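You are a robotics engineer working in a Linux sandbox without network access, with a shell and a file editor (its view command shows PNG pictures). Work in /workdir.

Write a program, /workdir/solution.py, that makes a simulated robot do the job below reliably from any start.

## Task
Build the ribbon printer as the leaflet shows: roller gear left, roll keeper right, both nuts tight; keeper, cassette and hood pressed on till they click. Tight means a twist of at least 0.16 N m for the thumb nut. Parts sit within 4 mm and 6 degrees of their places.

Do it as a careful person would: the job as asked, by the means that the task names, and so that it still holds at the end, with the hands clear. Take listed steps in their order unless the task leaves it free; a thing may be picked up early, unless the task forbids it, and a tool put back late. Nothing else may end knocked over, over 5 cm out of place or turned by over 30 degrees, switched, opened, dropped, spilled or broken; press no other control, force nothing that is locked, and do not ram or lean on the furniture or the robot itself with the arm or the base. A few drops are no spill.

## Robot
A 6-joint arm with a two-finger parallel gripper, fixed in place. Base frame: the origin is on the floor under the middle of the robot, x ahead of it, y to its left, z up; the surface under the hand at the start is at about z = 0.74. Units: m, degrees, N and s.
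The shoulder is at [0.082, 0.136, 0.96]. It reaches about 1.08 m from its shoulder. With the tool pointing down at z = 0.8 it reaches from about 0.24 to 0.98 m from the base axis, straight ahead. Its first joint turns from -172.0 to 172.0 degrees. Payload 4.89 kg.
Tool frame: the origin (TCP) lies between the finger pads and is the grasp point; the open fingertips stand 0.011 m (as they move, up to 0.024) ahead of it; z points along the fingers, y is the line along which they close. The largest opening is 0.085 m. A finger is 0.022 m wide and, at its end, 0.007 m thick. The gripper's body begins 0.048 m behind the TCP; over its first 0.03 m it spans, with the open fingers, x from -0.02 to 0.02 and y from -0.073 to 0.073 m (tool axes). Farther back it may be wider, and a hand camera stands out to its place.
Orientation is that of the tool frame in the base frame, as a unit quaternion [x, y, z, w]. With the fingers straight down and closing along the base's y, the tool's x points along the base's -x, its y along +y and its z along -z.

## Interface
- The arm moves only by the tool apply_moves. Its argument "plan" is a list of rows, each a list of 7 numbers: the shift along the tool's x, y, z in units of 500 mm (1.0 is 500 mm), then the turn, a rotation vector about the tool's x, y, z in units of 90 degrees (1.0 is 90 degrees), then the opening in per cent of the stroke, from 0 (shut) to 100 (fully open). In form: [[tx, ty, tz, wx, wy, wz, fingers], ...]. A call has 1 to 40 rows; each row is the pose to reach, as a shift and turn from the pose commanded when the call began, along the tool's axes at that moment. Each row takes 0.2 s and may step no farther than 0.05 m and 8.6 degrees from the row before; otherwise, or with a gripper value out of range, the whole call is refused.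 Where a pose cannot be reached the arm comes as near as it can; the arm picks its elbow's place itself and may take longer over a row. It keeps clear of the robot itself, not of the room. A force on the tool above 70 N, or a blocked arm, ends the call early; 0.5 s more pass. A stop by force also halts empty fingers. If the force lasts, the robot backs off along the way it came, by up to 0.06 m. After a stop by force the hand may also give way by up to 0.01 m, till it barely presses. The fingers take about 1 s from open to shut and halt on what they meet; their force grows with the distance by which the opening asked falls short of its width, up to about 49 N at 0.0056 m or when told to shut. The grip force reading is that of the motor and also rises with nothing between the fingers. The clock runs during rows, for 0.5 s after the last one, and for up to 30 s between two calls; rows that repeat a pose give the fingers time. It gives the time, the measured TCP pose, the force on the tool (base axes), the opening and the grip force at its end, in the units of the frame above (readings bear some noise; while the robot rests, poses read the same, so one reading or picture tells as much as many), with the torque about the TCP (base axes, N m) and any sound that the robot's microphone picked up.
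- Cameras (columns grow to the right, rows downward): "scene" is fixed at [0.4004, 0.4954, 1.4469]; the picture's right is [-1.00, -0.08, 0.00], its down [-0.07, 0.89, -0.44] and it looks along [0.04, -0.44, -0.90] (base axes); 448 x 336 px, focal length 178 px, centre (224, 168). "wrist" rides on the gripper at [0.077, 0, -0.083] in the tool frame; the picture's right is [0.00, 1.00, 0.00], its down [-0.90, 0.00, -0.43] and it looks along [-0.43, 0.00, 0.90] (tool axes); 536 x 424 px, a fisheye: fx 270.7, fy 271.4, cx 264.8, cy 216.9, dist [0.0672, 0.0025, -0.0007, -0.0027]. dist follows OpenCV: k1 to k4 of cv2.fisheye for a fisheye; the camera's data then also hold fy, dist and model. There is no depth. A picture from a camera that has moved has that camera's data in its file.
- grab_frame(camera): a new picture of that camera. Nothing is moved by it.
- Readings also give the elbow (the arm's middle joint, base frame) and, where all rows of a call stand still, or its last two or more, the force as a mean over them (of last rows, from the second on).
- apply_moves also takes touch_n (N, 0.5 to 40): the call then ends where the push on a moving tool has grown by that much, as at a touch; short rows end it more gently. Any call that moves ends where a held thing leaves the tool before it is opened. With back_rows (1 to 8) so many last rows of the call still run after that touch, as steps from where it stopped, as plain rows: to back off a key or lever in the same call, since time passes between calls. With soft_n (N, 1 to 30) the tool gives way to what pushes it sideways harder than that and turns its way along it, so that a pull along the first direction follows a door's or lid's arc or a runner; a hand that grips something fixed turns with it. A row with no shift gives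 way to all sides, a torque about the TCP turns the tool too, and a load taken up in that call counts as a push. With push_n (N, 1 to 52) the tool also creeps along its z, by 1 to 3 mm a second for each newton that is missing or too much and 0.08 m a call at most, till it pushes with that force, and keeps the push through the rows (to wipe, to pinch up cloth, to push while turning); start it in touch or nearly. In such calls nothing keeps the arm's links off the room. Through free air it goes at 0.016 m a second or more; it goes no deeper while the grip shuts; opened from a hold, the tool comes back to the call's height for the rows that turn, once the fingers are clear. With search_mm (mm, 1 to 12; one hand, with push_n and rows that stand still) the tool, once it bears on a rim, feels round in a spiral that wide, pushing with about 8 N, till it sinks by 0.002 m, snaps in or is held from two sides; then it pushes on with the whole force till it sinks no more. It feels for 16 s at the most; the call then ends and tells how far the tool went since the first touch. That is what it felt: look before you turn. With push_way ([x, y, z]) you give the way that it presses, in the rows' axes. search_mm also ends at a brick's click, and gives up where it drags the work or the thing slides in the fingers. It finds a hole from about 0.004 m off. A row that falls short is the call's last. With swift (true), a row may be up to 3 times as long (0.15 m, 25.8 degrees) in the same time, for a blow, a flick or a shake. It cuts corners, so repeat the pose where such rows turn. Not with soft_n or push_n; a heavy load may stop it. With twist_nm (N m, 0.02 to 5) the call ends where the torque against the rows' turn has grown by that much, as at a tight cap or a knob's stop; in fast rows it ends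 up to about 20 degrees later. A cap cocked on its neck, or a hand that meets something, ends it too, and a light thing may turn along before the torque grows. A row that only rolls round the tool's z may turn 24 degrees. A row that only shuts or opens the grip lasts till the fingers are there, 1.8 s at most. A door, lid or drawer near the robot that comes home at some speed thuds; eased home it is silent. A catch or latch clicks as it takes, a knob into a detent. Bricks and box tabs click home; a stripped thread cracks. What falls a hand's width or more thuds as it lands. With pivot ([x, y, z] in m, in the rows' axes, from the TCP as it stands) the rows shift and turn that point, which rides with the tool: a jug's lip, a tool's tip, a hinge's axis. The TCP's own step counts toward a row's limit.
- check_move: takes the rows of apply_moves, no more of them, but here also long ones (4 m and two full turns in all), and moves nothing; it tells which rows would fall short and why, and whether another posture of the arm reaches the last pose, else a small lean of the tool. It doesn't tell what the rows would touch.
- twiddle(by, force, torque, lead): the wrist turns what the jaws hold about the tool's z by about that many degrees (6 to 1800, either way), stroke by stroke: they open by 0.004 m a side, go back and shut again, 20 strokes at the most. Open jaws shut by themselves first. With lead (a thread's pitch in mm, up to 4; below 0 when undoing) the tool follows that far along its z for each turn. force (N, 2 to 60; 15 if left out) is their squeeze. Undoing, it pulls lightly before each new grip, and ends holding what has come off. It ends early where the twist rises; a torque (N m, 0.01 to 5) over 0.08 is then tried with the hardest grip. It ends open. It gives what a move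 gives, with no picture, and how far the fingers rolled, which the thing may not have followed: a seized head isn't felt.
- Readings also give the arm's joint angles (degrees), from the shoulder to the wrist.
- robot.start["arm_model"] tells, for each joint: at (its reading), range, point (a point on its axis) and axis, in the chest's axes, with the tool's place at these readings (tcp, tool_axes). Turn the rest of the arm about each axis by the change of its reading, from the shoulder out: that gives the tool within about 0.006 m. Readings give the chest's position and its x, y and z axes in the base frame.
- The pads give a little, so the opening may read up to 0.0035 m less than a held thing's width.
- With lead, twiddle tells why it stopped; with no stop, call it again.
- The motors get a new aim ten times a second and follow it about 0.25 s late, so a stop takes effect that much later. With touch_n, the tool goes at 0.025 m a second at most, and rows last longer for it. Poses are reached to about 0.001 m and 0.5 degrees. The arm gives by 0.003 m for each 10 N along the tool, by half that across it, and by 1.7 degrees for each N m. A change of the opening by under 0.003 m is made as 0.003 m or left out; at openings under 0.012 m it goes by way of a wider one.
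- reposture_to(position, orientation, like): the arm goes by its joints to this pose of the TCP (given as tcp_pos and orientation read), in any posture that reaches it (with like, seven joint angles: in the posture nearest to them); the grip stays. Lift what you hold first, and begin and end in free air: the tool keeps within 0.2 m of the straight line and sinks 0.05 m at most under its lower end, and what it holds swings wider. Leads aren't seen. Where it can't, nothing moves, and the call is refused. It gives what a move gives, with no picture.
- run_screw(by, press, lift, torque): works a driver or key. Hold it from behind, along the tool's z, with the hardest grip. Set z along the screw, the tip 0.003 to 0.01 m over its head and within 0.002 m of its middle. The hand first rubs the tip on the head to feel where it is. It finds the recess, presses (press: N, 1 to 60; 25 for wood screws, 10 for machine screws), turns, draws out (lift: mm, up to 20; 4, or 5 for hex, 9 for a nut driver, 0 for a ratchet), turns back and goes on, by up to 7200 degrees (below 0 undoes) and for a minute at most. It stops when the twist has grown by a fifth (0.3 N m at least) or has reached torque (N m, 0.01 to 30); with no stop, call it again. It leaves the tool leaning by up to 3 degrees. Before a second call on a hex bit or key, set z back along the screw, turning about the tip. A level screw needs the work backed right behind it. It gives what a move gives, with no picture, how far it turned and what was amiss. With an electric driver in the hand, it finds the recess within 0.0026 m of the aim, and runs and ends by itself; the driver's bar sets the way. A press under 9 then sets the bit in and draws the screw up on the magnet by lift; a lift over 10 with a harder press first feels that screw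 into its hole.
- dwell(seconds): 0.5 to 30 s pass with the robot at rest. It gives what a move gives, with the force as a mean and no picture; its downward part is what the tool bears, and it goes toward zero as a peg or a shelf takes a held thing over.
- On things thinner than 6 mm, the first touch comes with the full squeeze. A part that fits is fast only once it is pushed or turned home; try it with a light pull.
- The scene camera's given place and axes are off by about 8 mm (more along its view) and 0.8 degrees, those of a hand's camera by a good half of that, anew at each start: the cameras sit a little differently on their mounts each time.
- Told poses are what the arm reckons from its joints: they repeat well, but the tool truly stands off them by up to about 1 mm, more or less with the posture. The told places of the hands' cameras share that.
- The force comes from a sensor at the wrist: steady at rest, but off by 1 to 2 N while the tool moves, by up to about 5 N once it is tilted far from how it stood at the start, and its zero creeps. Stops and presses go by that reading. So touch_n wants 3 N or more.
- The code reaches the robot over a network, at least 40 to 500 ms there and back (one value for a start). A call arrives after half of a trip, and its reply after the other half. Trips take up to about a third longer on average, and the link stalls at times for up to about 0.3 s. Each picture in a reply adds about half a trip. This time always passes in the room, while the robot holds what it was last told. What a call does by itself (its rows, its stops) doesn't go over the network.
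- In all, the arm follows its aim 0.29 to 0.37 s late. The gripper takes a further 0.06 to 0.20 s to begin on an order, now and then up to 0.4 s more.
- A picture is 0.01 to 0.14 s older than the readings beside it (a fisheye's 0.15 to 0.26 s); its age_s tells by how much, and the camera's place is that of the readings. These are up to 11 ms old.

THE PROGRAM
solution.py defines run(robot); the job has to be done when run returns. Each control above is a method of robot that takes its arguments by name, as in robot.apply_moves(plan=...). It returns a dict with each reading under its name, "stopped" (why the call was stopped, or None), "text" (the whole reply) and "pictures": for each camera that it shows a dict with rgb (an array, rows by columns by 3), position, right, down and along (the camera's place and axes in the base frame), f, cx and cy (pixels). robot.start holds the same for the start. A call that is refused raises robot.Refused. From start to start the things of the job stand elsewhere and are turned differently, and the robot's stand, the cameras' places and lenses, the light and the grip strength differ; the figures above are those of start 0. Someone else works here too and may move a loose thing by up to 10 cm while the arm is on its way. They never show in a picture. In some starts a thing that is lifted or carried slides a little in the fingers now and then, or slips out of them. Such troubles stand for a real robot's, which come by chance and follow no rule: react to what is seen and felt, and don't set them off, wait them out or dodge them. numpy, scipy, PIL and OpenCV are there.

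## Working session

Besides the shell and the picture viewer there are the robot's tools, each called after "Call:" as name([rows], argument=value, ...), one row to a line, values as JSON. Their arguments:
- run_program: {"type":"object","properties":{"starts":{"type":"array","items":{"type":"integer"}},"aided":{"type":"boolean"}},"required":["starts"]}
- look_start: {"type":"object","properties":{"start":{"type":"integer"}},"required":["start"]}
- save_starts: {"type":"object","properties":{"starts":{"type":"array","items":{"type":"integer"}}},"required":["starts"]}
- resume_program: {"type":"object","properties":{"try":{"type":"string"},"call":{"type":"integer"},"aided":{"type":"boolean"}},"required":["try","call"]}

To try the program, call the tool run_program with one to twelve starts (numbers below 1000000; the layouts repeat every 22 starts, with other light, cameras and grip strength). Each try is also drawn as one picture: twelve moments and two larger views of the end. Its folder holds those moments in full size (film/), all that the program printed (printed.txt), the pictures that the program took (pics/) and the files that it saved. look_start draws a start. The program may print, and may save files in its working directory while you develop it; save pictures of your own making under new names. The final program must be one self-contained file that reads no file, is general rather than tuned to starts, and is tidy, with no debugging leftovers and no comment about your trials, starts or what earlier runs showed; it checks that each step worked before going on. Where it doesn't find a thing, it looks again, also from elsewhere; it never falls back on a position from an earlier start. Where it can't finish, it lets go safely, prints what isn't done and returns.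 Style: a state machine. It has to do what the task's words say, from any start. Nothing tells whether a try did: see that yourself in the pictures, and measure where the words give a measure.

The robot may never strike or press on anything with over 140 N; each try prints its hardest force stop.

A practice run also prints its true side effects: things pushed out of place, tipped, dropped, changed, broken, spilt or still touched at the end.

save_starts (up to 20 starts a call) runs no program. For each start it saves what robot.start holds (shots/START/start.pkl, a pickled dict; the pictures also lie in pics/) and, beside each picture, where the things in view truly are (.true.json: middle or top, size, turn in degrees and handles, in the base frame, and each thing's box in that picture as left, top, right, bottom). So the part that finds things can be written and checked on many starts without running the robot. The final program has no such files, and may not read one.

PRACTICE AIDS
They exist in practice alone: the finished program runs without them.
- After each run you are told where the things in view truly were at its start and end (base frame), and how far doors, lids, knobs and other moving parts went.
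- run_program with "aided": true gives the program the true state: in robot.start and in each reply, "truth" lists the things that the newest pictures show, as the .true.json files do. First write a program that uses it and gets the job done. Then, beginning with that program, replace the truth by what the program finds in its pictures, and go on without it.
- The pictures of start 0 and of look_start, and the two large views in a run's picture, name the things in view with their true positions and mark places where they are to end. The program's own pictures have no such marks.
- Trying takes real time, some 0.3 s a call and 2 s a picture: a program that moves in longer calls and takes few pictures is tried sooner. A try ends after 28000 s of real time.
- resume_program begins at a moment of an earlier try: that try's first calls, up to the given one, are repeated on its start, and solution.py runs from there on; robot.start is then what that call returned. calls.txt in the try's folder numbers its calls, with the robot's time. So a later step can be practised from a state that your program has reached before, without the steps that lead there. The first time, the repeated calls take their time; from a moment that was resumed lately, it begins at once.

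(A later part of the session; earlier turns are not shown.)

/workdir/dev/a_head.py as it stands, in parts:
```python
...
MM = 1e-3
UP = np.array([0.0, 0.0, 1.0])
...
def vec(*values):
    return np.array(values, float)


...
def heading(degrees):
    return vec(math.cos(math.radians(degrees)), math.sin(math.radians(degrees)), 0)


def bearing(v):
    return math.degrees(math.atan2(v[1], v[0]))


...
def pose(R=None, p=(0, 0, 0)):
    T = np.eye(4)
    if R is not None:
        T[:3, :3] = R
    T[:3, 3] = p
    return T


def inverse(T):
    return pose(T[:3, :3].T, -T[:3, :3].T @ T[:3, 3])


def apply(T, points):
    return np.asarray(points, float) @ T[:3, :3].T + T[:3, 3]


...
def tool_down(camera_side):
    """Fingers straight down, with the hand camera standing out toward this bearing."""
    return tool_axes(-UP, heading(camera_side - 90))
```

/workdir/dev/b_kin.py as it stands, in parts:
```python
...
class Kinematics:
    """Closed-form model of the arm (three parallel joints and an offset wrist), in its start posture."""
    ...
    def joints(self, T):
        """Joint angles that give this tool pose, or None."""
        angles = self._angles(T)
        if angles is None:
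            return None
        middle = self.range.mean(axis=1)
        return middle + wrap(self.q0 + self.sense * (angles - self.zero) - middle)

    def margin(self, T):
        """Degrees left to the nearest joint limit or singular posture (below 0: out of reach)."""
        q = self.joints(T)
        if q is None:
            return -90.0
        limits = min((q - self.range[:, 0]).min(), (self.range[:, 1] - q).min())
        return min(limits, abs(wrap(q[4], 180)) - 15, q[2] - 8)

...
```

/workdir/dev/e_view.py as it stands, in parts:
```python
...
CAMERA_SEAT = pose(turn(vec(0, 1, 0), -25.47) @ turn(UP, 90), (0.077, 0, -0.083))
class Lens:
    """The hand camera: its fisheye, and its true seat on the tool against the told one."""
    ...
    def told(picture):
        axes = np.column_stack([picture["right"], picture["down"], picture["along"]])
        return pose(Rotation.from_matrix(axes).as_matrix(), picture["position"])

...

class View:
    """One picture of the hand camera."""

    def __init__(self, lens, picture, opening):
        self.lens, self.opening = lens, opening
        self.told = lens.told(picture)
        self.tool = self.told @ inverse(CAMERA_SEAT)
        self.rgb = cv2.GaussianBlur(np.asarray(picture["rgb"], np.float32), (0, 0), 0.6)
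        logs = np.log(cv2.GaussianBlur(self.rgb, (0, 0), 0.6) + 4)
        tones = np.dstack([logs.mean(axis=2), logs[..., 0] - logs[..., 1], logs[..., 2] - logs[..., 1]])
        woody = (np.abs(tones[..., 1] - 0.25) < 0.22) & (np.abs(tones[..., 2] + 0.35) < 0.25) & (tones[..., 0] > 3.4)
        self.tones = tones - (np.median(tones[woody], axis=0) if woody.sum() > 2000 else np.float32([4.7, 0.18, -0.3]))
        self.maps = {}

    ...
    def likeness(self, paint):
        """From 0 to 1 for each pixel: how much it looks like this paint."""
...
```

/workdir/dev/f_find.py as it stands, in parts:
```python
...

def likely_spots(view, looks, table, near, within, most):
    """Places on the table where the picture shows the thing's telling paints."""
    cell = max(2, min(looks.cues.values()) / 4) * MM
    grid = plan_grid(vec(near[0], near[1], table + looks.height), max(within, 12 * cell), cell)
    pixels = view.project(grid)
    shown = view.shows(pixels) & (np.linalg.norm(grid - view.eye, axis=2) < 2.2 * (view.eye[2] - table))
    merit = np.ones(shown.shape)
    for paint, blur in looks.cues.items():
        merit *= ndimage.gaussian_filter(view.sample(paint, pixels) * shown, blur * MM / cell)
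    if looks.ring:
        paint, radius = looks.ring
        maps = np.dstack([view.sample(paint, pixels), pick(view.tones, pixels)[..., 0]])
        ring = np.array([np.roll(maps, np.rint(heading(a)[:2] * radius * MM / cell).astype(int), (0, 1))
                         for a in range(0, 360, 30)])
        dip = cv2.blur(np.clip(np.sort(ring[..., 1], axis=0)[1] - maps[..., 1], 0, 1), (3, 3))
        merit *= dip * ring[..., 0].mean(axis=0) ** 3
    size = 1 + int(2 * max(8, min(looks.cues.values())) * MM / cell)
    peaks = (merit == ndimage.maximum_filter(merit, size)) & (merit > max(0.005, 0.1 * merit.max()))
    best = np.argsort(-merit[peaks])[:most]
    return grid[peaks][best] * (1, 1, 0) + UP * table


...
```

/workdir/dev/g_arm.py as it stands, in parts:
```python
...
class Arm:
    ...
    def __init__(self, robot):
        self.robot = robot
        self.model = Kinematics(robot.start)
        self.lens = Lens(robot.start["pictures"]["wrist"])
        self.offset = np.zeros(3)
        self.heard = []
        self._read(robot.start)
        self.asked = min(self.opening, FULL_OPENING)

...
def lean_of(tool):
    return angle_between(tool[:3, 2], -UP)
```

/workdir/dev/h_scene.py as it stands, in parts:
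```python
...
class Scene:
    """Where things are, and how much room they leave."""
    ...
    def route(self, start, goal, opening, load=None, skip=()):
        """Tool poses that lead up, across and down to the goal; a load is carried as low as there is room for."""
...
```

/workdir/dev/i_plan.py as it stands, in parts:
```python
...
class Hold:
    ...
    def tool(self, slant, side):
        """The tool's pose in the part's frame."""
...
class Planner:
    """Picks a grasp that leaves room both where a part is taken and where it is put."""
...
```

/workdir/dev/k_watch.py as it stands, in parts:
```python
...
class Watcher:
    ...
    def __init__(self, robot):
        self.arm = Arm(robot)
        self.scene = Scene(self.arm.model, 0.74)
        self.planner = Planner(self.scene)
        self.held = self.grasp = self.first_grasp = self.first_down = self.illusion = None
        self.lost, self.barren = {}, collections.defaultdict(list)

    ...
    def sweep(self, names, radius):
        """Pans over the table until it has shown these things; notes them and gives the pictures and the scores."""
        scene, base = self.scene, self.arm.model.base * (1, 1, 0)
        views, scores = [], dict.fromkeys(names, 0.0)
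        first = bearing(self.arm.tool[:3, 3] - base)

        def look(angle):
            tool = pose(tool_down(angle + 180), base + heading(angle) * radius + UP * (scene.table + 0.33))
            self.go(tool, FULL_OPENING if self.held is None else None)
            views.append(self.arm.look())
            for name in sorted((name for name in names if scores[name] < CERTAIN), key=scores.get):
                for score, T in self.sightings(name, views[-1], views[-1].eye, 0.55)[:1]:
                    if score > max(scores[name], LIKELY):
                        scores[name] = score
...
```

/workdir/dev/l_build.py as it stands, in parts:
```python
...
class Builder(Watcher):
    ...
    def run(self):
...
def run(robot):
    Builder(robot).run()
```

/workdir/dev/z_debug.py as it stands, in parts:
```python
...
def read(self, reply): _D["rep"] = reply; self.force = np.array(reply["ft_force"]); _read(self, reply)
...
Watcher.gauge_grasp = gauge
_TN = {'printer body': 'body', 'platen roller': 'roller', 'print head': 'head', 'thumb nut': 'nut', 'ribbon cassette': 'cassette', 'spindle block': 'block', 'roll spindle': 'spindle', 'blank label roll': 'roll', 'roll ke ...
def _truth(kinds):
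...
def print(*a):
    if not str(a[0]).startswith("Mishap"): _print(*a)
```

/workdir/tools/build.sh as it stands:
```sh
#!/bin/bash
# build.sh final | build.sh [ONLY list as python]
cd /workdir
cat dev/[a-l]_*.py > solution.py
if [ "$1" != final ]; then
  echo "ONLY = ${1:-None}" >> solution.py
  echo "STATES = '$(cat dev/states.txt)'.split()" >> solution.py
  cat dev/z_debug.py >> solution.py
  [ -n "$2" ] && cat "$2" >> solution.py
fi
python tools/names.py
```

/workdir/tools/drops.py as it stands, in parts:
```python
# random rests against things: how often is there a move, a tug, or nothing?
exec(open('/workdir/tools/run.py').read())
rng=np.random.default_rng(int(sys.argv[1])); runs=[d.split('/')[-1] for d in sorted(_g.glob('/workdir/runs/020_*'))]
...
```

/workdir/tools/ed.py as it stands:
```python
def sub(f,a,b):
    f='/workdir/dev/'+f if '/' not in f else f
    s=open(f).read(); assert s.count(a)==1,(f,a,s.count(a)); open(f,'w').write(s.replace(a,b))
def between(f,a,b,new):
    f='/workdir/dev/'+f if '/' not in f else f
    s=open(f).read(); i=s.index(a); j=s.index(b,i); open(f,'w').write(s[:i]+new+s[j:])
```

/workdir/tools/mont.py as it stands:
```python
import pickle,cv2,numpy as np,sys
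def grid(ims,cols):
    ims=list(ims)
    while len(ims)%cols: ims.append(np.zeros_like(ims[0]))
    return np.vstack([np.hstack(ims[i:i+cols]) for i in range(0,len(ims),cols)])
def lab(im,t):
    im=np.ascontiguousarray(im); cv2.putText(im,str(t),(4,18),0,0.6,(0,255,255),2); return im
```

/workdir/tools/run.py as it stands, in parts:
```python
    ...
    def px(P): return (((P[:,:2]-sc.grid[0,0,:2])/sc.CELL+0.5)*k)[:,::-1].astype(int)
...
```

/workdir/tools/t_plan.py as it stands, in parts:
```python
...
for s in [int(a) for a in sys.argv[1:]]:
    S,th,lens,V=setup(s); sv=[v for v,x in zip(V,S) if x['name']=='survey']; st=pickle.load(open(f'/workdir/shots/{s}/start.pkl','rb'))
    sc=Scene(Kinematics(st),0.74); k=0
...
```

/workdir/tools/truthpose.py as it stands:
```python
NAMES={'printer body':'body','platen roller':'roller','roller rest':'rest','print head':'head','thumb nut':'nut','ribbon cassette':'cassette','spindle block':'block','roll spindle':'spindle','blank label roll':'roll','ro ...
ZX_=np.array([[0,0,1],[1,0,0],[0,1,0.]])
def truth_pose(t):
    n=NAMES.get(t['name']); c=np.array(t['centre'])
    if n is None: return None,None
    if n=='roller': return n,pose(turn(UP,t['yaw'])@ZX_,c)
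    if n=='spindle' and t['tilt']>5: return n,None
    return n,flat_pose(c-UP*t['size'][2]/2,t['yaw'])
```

View /workdir/out/a.png

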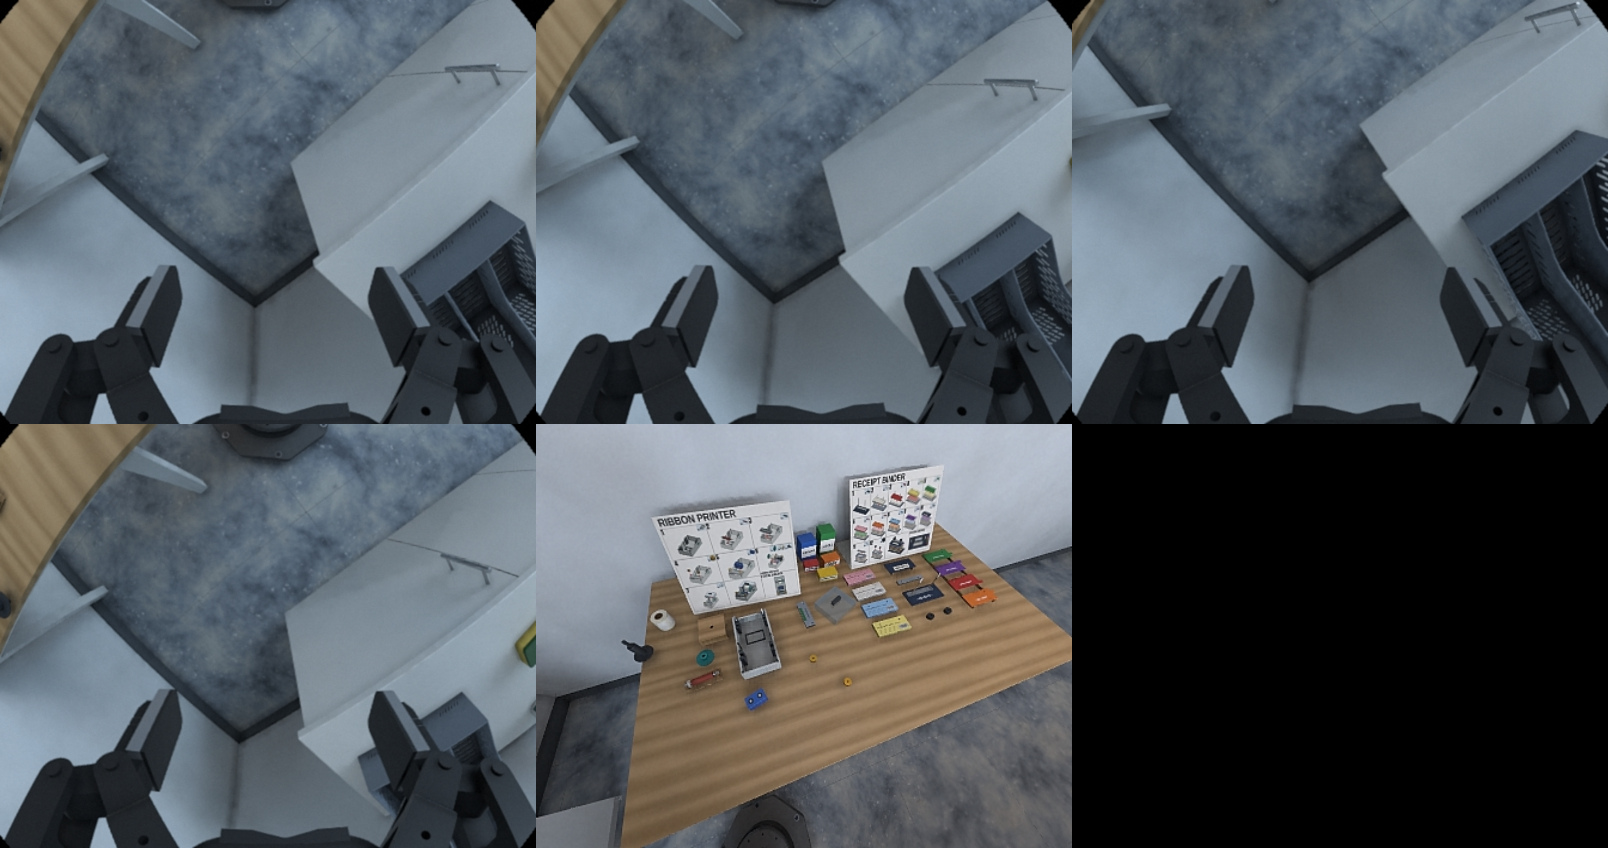

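```bash
cd /workdir; ls shots | tr '\n' ' '; cat runs/028_start1004/pics/000_scene.json | head -c 600; echo; cat > /tmp/sc.py <<'E'
exec(open('/workdir/tools/run.py').read())
import json,glob
def load(f):
    p=json.load(open(f.replace('.png','.json'))); p['rgb']=cv2.imread(f)[...,::-1]; return p
p=load('/workdir/runs/028_start1004/pics/002_wrist.png'); v=View(Lens(p),p,0.085)
logs=np.log(cv2.GaussianBlur(v.rgb,(0,0),0.6)+4); t=np.dstack([logs.mean(2),logs[...,0]-logs[...,1],logs[...,2]-logs[...,1]])
print('woody',((np.abs(t[...,1]-.25)<.22)&(np.abs(t[...,2]+.35)<.25)&(t[...,0]>3.4)).sum(), t[30,20], (v.likeness('wood')>0.4).sum())
ims=[]
for s in range(22):
    st=pickle.load(open(f'/workdir/shots/{s}/start.pkl','rb')); p=st['pictures']['scene']; m=Kinematics(st); base=m.base*(1,1,0)
    C=Lens.told(p); A=np.arange(-140,141,4); R=np.arange(0.45,1.0,0.04)
    P=base+UP*0.74+np.array([np.outer(R,heading(a)) for a in A]); L=apply(inverse(C),P); px=L[...,:2]/np.maximum(L[...,2:],1e-3)*p['f']+(p['cx'],p['cy'])
    logs=np.log(cv2.GaussianBlur(np.float32(p['rgb']),(0,0),1)+4); t=np.dstack([logs.mean(2),logs[...,0]-logs[...,1],logs[...,2]-logs[...,1]])
    W=np.float32((np.abs(t[...,1]-.25)<.22)&(np.abs(t[...,2]+.35)<.25)&(t[...,0]>3.4))
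    w=cv2.remap(W,np.float32(px),None,cv2.INTER_NEAREST)
    im=np.ascontiguousarray(p['rgb'][...,::-1]).copy()
    for u,k in zip(px.reshape(-1,2),w.ravel()):
        if abs(u).max()<2000: cv2.circle(im,(int(u[0]),int(u[1])),1,(0,255,0) if k else (0,0,255),-1)
    cv2.putText(im,str(s),(5,25),0,0.9,(0,255,255),2); ims.append(cv2.resize(im,None,fx=0.7,fy=0.7,interpolation=cv2.INTER_AREA))
    tr=json.load(open(glob.glob(f'/workdir/shots/{s}/pics/*scene*.true.json')[0])); tr=tr if isinstance(tr,list) else tr['things']
    bs={x['name']:bearing(np.array(x['centre'])-base) for x in tr if any(k in x['name'] for k in ('printer body','roll ','roller','nut','ribbon cassette','print head','label roll'))}
    aim=C[:3,3]+C[:3,2]*(0.74-C[2,3])/C[2,2]; ok=A[w.sum(1)>=3]
    print(s,f"hand {bearing(np.array(st['tcp_pos'])-base):.0f} aim {bearing(aim-base):.0f} body {bs['printer body']:.0f} parts {min(bs.values()):.0f}..{max(bs.values()):.0f} wood {ok.min()}..{ok.max()} mean {np.average(A,weights=w.sum(1)):.0f}")
ims+=[np.zeros_like(ims[0])]*2
cv2.imwrite('/workdir/out/a.png',np.vstack([np.hstack(ims[i:i+6]) for i in range(0,24,6)]))
E
python /tmp/sc.py
```

```text
0 1 10 11 12 13 14 15 16 17 18 19 2 20 21 22 23 3 4 44 5 6 7 8 9 {"position": [0.0529, -0.506, 1.2849], "right": [-0.8951, -0.4459, 0.0], "down": [-0.3847, 0.7723, -0.5055], "along": [0.2254, -0.4525, -0.8628], "f": 150.1, "cx": 224.0, "cy": 168.0, "age_s": 0.104}
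woody 5671 [ 4.864  0.099 -0.214] 5578
0 hand 4 aim 22 body 19 parts -4..45 wood -20..52 mean 16
1 hand 72 aim 58 body 57 parts 36..82 wood 16..88 mean 52
2 hand 50 aim 52 body 47 parts 29..78 wood 16..84 mean 50
3 hand -19 aim -19 body -7 parts -29..22 wood -72..36 mean -20
4 hand 63 aim 52 body 53 parts 34..75 wood 12..84 mean 47
5 hand -43 aim -15 body -1 parts -28..23 wood -36..32 mean -7
6 hand 66 aim 59 body 51 parts 32..74 wood 12..80 mean 47
7 hand 22 aim 40 body 54 parts 24..76 wood 12..80 mean 43
8 hand 53 aim 58 body 33 parts 16..62 wood 4..76 mean 37
9 hand 24 aim -12 body -23 parts -52..4 wood -64..12 mean -24
10 hand 1 aim 8 body 37 parts 14..62 wood 4..72 mean 32
11 hand 12 aim 51 body 65 parts 44..90 wood -4..96 mean 54
12 hand 93 aim 76 body 47 parts 26..73 wood 16..76 mean 46
13 hand 48 aim 38 body 44 parts 22..68 wood 12..76 mean 41
14 hand -71 aim -63 body -69 parts -95..-41 wood -116..-40 mean -77
15 hand 23 aim 45 body 46 parts 30..73 wood 12..80 mean 43
16 hand 54 aim 47 body 51 parts 27..78 wood 12..84 mean 48
17 hand 73 aim 46 body 48 parts 34..72 wood 8..80 mean 42
18 hand 43 aim 63 body 23 parts 23..65 wood 4..76 mean 36
19 hand -28 aim -27 body -14 parts -48..20 wood -76..28 mean -26
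20 hand 39 aim 53 body 53 parts 26..76 wood 12..84 mean 49
21 hand 19 aim 41 body 47 parts 19..74 wood 8..80 mean 39
```

View /workdir/out/a.png

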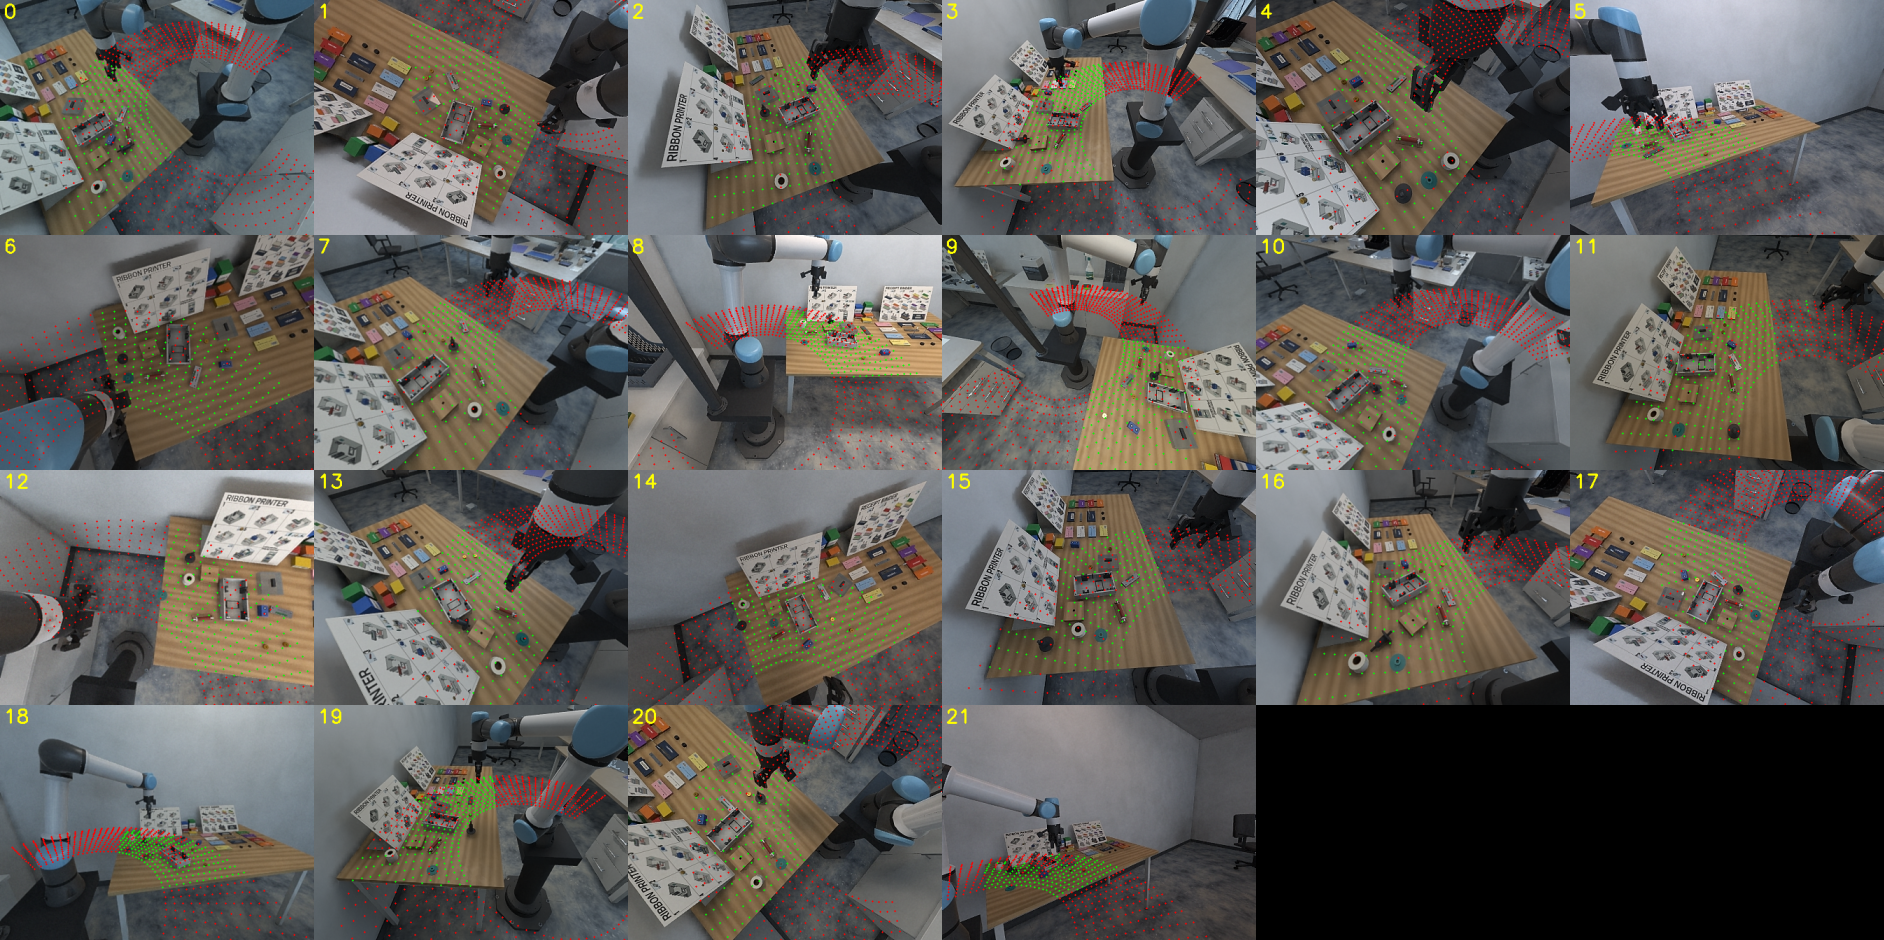

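```bash
cd /workdir; python - <<'E'
import json,glob,numpy as np,re
for r in sorted(glob.glob('runs/02[678]_*')):
    f=r+'/pics/000_wrist.json'; p=json.load(open(f)); s=json.load(open(r+'/pics/000_scene.json'))
    a=np.array(p['position']); C=np.array(s['position']); d=np.array(s['along']); aim=C+d*(0.74-C[2])/d[2]
    n=int(r.split('start')[1]); print(n,n%22,np.round(a,2),round(np.degrees(np.arctan2(a[1],a[0]))),'aim',round(np.degrees(np.arctan2(aim[1],aim[0]))),end=' | ' if n%2 else '\n')
E
```

```text
308 0 [0.19 0.46 1.13] 67 aim 10
311 3 [0.49 0.03 1.14] 3 aim -14 | 312 4 [0.36 0.46 1.18] 52 aim 56
313 5 [ 0.39 -0.15  1.15] -22 aim 8 | 316 8 [ 0.48 -0.01  1.13] -1 aim 18
317 9 [ 0.32 -0.41  1.13] -52 aim 1 | 320 12 [0.33 0.29 1.16] 41 aim 44
321 13 [0.22 0.56 1.07] 69 aim 11 | 322 14 [ 0.08 -0.47  1.14] -81 aim -60
324 16 [0.04 0.62 1.12] 87 aim 62
325 17 [0.51 0.12 1.14] 14 aim 31 | 326 18 [0.47 0.11 1.13] 13 aim 78
326 18 [0.47 0.11 1.13] 13 aim 78
400 4 [0.47 0.13 1.09] 15 aim 38
401 5 [0.46 0.06 1.13] 8 aim -8 | 402 6 [0.09 0.6  1.14] 81 aim 62
403 7 [0.39 0.42 1.07] 47 aim 39 | 404 8 [0.24 0.36 1.14] 57 aim 36
405 9 [ 0.15 -0.4   1.1 ] -70 aim 1 | 406 10 [0.42 0.23 1.15] 28 aim 22
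407 11 [0.1  0.39 1.16] 75 aim 75 | 408 12 [0.46 0.16 1.18] 19 aim 27
409 13 [0.42 0.34 1.11] 39 aim 41 | 410 14 [ 0.36 -0.24  1.14] -33 aim -48
1000 10 [0.37 0.45 1.18] 51 aim 47
1001 11 [0.31 0.25 1.08] 39 aim 57 | 1002 12 [0.32 0.28 1.11] 41 aim 47
1003 13 [0.37 0.22 1.13] 31 aim 50 | 1004 14 [0.57 0.05 1.15] 5 aim -76
1005 15 [0.29 0.31 1.18] 47 aim 42 | 1006 16 [0.18 0.4  1.18] 66 aim 54
1007 17 [0.37 0.26 1.18] 35 aim 30 | 1008 18 [0.27 0.33 1.1 ] 50 aim 35
1009 19 [ 0.2  -0.55  1.07] -70 aim -43 | 1010 20 [0.46 0.34 1.1 ] 37 aim 42
```

```bash
cd /workdir; python - <<'E'
exec(open('/workdir/tools/ed.py').read())
sub('dev/e_view.py','''        logs = np.log(cv2.GaussianBlur(self.rgb, (0, 0), 0.6) + 4)
        tones = np.dstack([logs.mean(axis=2), logs[..., 0] - logs[..., 1], logs[..., 2] - logs[..., 1]])
        woody = (np.abs(tones[..., 1] - 0.25) < 0.22) & (np.abs(tones[..., 2] + 0.35) < 0.25) & (tones[..., 0] > 3.4)
''','''        tones, woody = tones_of(self.rgb)
''')
sub('dev/e_view.py','''class View:
''','''def tones_of(rgb):
    """A picture in the terms of the paints, and which of its pixels could be wood in any light."""
    logs = np.log(cv2.GaussianBlur(np.asarray(rgb, np.float32), (0, 0), 0.6) + 4)
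    tones = np.dstack([logs.mean(axis=2), logs[..., 0] - logs[..., 1], logs[..., 2] - logs[..., 1]])
    return tones, (np.abs(tones[..., 1] - 0.25) < 0.22) & (np.abs(tones[..., 2] + 0.35) < 0.25) & (tones[..., 0] > 3.4)


class View:
''')
sub('dev/f_find.py','''def likely_spots(''','''def table_bearing(picture, foot):
    """In which direction the scene camera shows the table, as seen from this point at the table's height."""
    camera, angles = Lens.told(picture), np.arange(-140, 141, 4)
    points = apply(inverse(camera), foot + np.array([np.outer(np.arange(0.45, 1, 0.04), heading(a)) for a in angles]))
    pixels = points[..., :2] / np.maximum(points[..., 2:], 1 * MM) * picture["f"] + (picture["cx"], picture["cy"])
    wood = cv2.remap(np.uint8(tones_of(picture["rgb"])[1]), np.float32(pixels), None, cv2.INTER_NEAREST)
    aim = apply(camera, UP * (foot[2] - camera[2, 3]) / camera[2, 2])
    return float(np.median([bearing(aim - foot)] * 20 + [*np.repeat(angles, wood.sum(axis=1, dtype=int))]))


def likely_spots(''')
sub('dev/k_watch.py','''        self.planner = Planner(self.scene)
''','''        self.planner = Planner(self.scene)
        self.front = table_bearing(robot.start["pictures"]["scene"], vec(*self.arm.model.base[:2], self.scene.table))
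''')
sub('dev/k_watch.py','''        first = bearing(self.arm.tool[:3, 3] - base)
''','''        first = np.clip(bearing(self.arm.tool[:3, 3] - base), self.front - 15, self.front + 15)
''')
E
cat > /tmp/sc.py <<'E'
exec(open('/workdir/tools/run.py').read())
import json,glob,collections
def load(f):
    p=json.load(open(f.replace('.png','.json'))); p['rgb']=cv2.imread(f)[...,::-1]; return p
out=collections.defaultdict(list)
for r in sorted(glob.glob('/workdir/runs/0*_start*')):
    n=int(r.split('start')[1]); f=r+'/pics/000_scene.png'
    try: p=load(f)
    except Exception: continue
    out[n%22].append(round(table_bearing(p,vec(0.0,0.0,0.74))))
for k in sorted(out): print(k,min(out[k]),max(out[k]),len(out[k]),end=' | ')
E
python /tmp/sc.py
```

```text
0 8 20 6 | 1 48 54 5 | 2 40 52 6 | 3 -16 0 5 | 4 38 52 6 | 5 -12 4 5 | 6 40 48 3 | 7 36 41 4 | 8 28 40 5 | 9 -28 -20 10 | 10 24 32 6 | 11 48 56 4 | 12 40 49 6 | 13 32 42 6 | 14 -76 -66 6 | 15 37 42 3 | 16 40 52 6 | 17 32 48 5 | 18 31 40 7 | 19 -28 -16 5 | 20 40 43 3 | 21 43 43 1 | 
```

Call:
save_starts(starts=[500,501,502,503,504,505,506,507,508,509,510,511,512,513,514,515,516,517,518,519])

```text
shots/500: start.pkl, pics/000_scene.true.json, pics/000_wrist.true.json
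shots/501: start.pkl, pics/000_scene.true.json, pics/000_wrist.true.json
shots/502: start.pkl, pics/000_scene.true.json, pics/000_wrist.true.json
shots/503: start.pkl, pics/000_scene.true.json, pics/000_wrist.true.json
shots/504: start.pkl, pics/000_scene.true.json, pics/000_wrist.true.json
shots/505: start.pkl, pics/000_scene.true.json, pics/000_wrist.true.json
shots/506: start.pkl, pics/000_scene.true.json, pics/000_wrist.true.json
shots/507: start.pkl, pics/000_scene.true.json, pics/000_wrist.true.json
shots/508: start.pkl, pics/000_scene.true.json, pics/000_wrist.true.json
shots/509: start.pkl, pics/000_scene.true.json, pics/000_wrist.true.json
shots/510: start.pkl, pics/000_scene.true.json, pics/000_wrist.true.json
shots/511: start.pkl, pics/000_scene.true.json, pics/000_wrist.true.json
shots/512: start.pkl, pics/000_scene.true.json, pics/000_wrist.true.json
shots/513: start.pkl, pics/000_scene.true.json, pics/000_wrist.true.json
shots/514: start.pkl, pics/000_scene.true.json, pics/000_wrist.true.json
shots/515: start.pkl, pics/000_scene.true.json, pics/000_wrist.true.json
shots/516: start.pkl, pics/000_scene.true.json, pics/000_wrist.true.json
shots/517: start.pkl, pics/000_scene.true.json, pics/000_wrist.true.json
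shots/518: start.pkl, pics/000_scene.true.json, pics/000_wrist.true.json
shots/519: start.pkl, pics/000_scene.true.json, pics/000_wrist.true.json
```

Call:
save_starts(starts=[520,521,522,523,524,525,526,527,528,529,530,531,532,533,534,535,536,537,538,539])

```text
shots/520: start.pkl, pics/000_scene.true.json, pics/000_wrist.true.json
shots/521: start.pkl, pics/000_scene.true.json, pics/000_wrist.true.json
shots/522: start.pkl, pics/000_scene.true.json, pics/000_wrist.true.json
shots/523: start.pkl, pics/000_scene.true.json, pics/000_wrist.true.json
shots/524: start.pkl, pics/000_scene.true.json, pics/000_wrist.true.json
shots/525: start.pkl, pics/000_scene.true.json, pics/000_wrist.true.json
shots/526: start.pkl, pics/000_scene.true.json, pics/000_wrist.true.json
shots/527: start.pkl, pics/000_scene.true.json, pics/000_wrist.true.json
shots/528: start.pkl, pics/000_scene.true.json, pics/000_wrist.true.json
shots/529: start.pkl, pics/000_scene.true.json, pics/000_wrist.true.json
shots/530: start.pkl, pics/000_scene.true.json, pics/000_wrist.true.json
shots/531: start.pkl, pics/000_scene.true.json, pics/000_wrist.true.json
shots/532: start.pkl, pics/000_scene.true.json, pics/000_wrist.true.json
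shots/533: start.pkl, pics/000_scene.true.json, pics/000_wrist.true.json
shots/534: start.pkl, pics/000_scene.true.json, pics/000_wrist.true.json
shots/535: start.pkl, pics/000_scene.true.json, pics/000_wrist.true.json
shots/536: start.pkl, pics/000_scene.true.json, pics/000_wrist.true.json
shots/537: start.pkl, pics/000_scene.true.json, pics/000_wrist.true.json
shots/538: start.pkl, pics/000_scene.true.json, pics/000_wrist.true.json
shots/539: start.pkl, pics/000_scene.true.json, pics/000_wrist.true.json
```

Call:
save_starts(starts=[540,541,542,543,544,545,546,547,548,549,550,551,552,553,554,555,556,557,558,1004])

```text
shots/540: start.pkl, pics/000_scene.true.json, pics/000_wrist.true.json
shots/541: start.pkl, pics/000_scene.true.json, pics/000_wrist.true.json
shots/542: start.pkl, pics/000_scene.true.json, pics/000_wrist.true.json
shots/543: start.pkl, pics/000_scene.true.json, pics/000_wrist.true.json
shots/544: start.pkl, pics/000_scene.true.json, pics/000_wrist.true.json
shots/545: start.pkl, pics/000_scene.true.json, pics/000_wrist.true.json
shots/546: start.pkl, pics/000_scene.true.json, pics/000_wrist.true.json
shots/547: start.pkl, pics/000_scene.true.json, pics/000_wrist.true.json
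shots/548: start.pkl, pics/000_scene.true.json, pics/000_wrist.true.json
shots/549: start.pkl, pics/000_scene.true.json, pics/000_wrist.true.json
shots/550: start.pkl, pics/000_scene.true.json, pics/000_wrist.true.json
shots/551: start.pkl, pics/000_scene.true.json, pics/000_wrist.true.json
shots/552: start.pkl, pics/000_scene.true.json, pics/000_wrist.true.json
shots/553: start.pkl, pics/000_scene.true.json, pics/000_wrist.true.json
shots/554: start.pkl, pics/000_scene.true.json, pics/000_wrist.true.json
shots/555: start.pkl, pics/000_scene.true.json, pics/000_wrist.true.json
shots/556: start.pkl, pics/000_scene.true.json, pics/000_wrist.true.json
shots/557: start.pkl, pics/000_scene.true.json, pics/000_wrist.true.json
shots/558: start.pkl, pics/000_scene.true.json, pics/000_wrist.true.json
shots/1004: start.pkl, pics/000_scene.true.json, pics/000_wrist.true.json
```

```bash
cd /workdir; cat > /tmp/st.py <<'E'
exec(open('/workdir/tools/run.py').read())
import json,glob
rows=[]
for d in sorted(glob.glob('/workdir/shots/*'),key=lambda d:int(d.split('/')[-1])):
    s=int(d.split('/')[-1]); st=pickle.load(open(d+'/start.pkl','rb')); m=Kinematics(st); base=m.base*(1,1,0)
    tool=pose(Rotation.from_quat(st['orientation']).as_matrix(),st['tcp_pos'])
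    front=table_bearing(st['pictures']['scene'],vec(*m.base[:2],0.74)); hb=bearing(tool[:3,3]-base)
    tr=json.load(open(glob.glob(d+'/pics/*scene*.true.json')[0])); tr=tr if isinstance(tr,list) else tr['things']
    body=[bearing(np.array(x['centre'])-base) for x in tr if x['name']=='printer body']
    first=np.clip(hb,front-15,front+15); goal=pose(tool_down(first+180),base+heading(first)*0.6+UP*1.07)
    sc=Scene(m,0.74); path=sc.route(tool,goal,0.085)
    q=m.joints(tool); err=np.abs(q-np.array(st['joint angles'])[m.used]).max()
    cam=np.linalg.norm((Lens.told(st['pictures']['wrist'])@inverse(CAMERA_SEAT)-tool)[:3,3])*1000
    rows.append([s,s%22,hb-front,(body[0]-front) if body else np.nan,lean_of(tool),tool[2,3],np.linalg.norm((tool[:3,3]-base)[:2]),len(path) if path else -1,min(T[2,3] for T in path) if path else 0,err,cam,m.margin(tool),*m.base,st['gripper_width'],st['pictures']['wrist']['f'],*q])
a=np.array(rows); names='s lay hand-front body-front lean z r rows minz qerr cam margin bx by bz w f q1 q2 q3 q4 q5 q6'.split()
for i,n in enumerate(names[2:],2): print(n,round(np.nanmin(a[:,i]),3),round(np.nanmax(a[:,i]),3),int(a[np.nanargmin(a[:,i]),0]),int(a[np.nanargmax(a[:,i]),0]))
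print(len(a), np.sort(np.abs(a[:,2]))[-8:])
E
python /tmp/st.py
```

```text
hand-front -42.061 85.211 557 1004
body-front -16.693 15.044 18 506
lean 0.0 0.229 0 509
z 0.99 1.098 17 502
r 0.383 0.604 544 541
rows 2.0 19.0 0 1004
minz 1.001 1.07 17 5
qerr 0.031 0.161 16 20
cam 0.614 6.026 514 512
margin 42.152 75.0 523 502
bx 0.06 0.06 509 504
by -0.0 0.0 13 538
bz 0.96 0.96 17 3
w 0.085 0.085 4 3
f 270.7 270.7 0 0
q1 -86.716 82.517 14 522
q2 -18.038 13.59 544 0
q3 83.928 121.848 541 523
q4 95.528 112.937 544 556
q5 89.77 90.109 509 557
q6 -86.719 82.609 14 522
85 [45.192 45.461 46.947 47.041 48.834 50.18  62.182 85.211]
```

```bash
cd /workdir; tools/build.sh None; cp -r dev old/dev_029; cat > tools/brief.sh <<'E'
#!/bin/bash
# only the unusual lines of a run
python /workdir/tools/sm.py "$@" | sed -E 's/ins=[-0-9.]+ ?//g; s/tw[0-9]+\*? //g; s/tig=[-0-9.]+//; s/\[snap\] pre=[-0-9.]+//; s/table [0-9.]+ seat//; s/cost[0-9.]+\/lean[0-9]+\/[0-9]+ ?//g; s/STOP:stopped in row [0-9]+: //g; s/\{!! ([0-9]+) the arm was stopped on its way \(.*left the tool[^}]*\}/{DROP \1}/; s/it sank and bears again, or is held from two sides +//g; s/\{ex [0-9]+ True up\[[^]]*\] z(4[89]|5[0-9]) flat 0\.[6-9][0-9] free 0.00\}//' | grep -vE '^   [a-z]+( [12])? *$' | grep -v "END.*left \[\]" | cut -c1-420
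E
chmod +x tools/brief.sh
```

```text
(no output)
```

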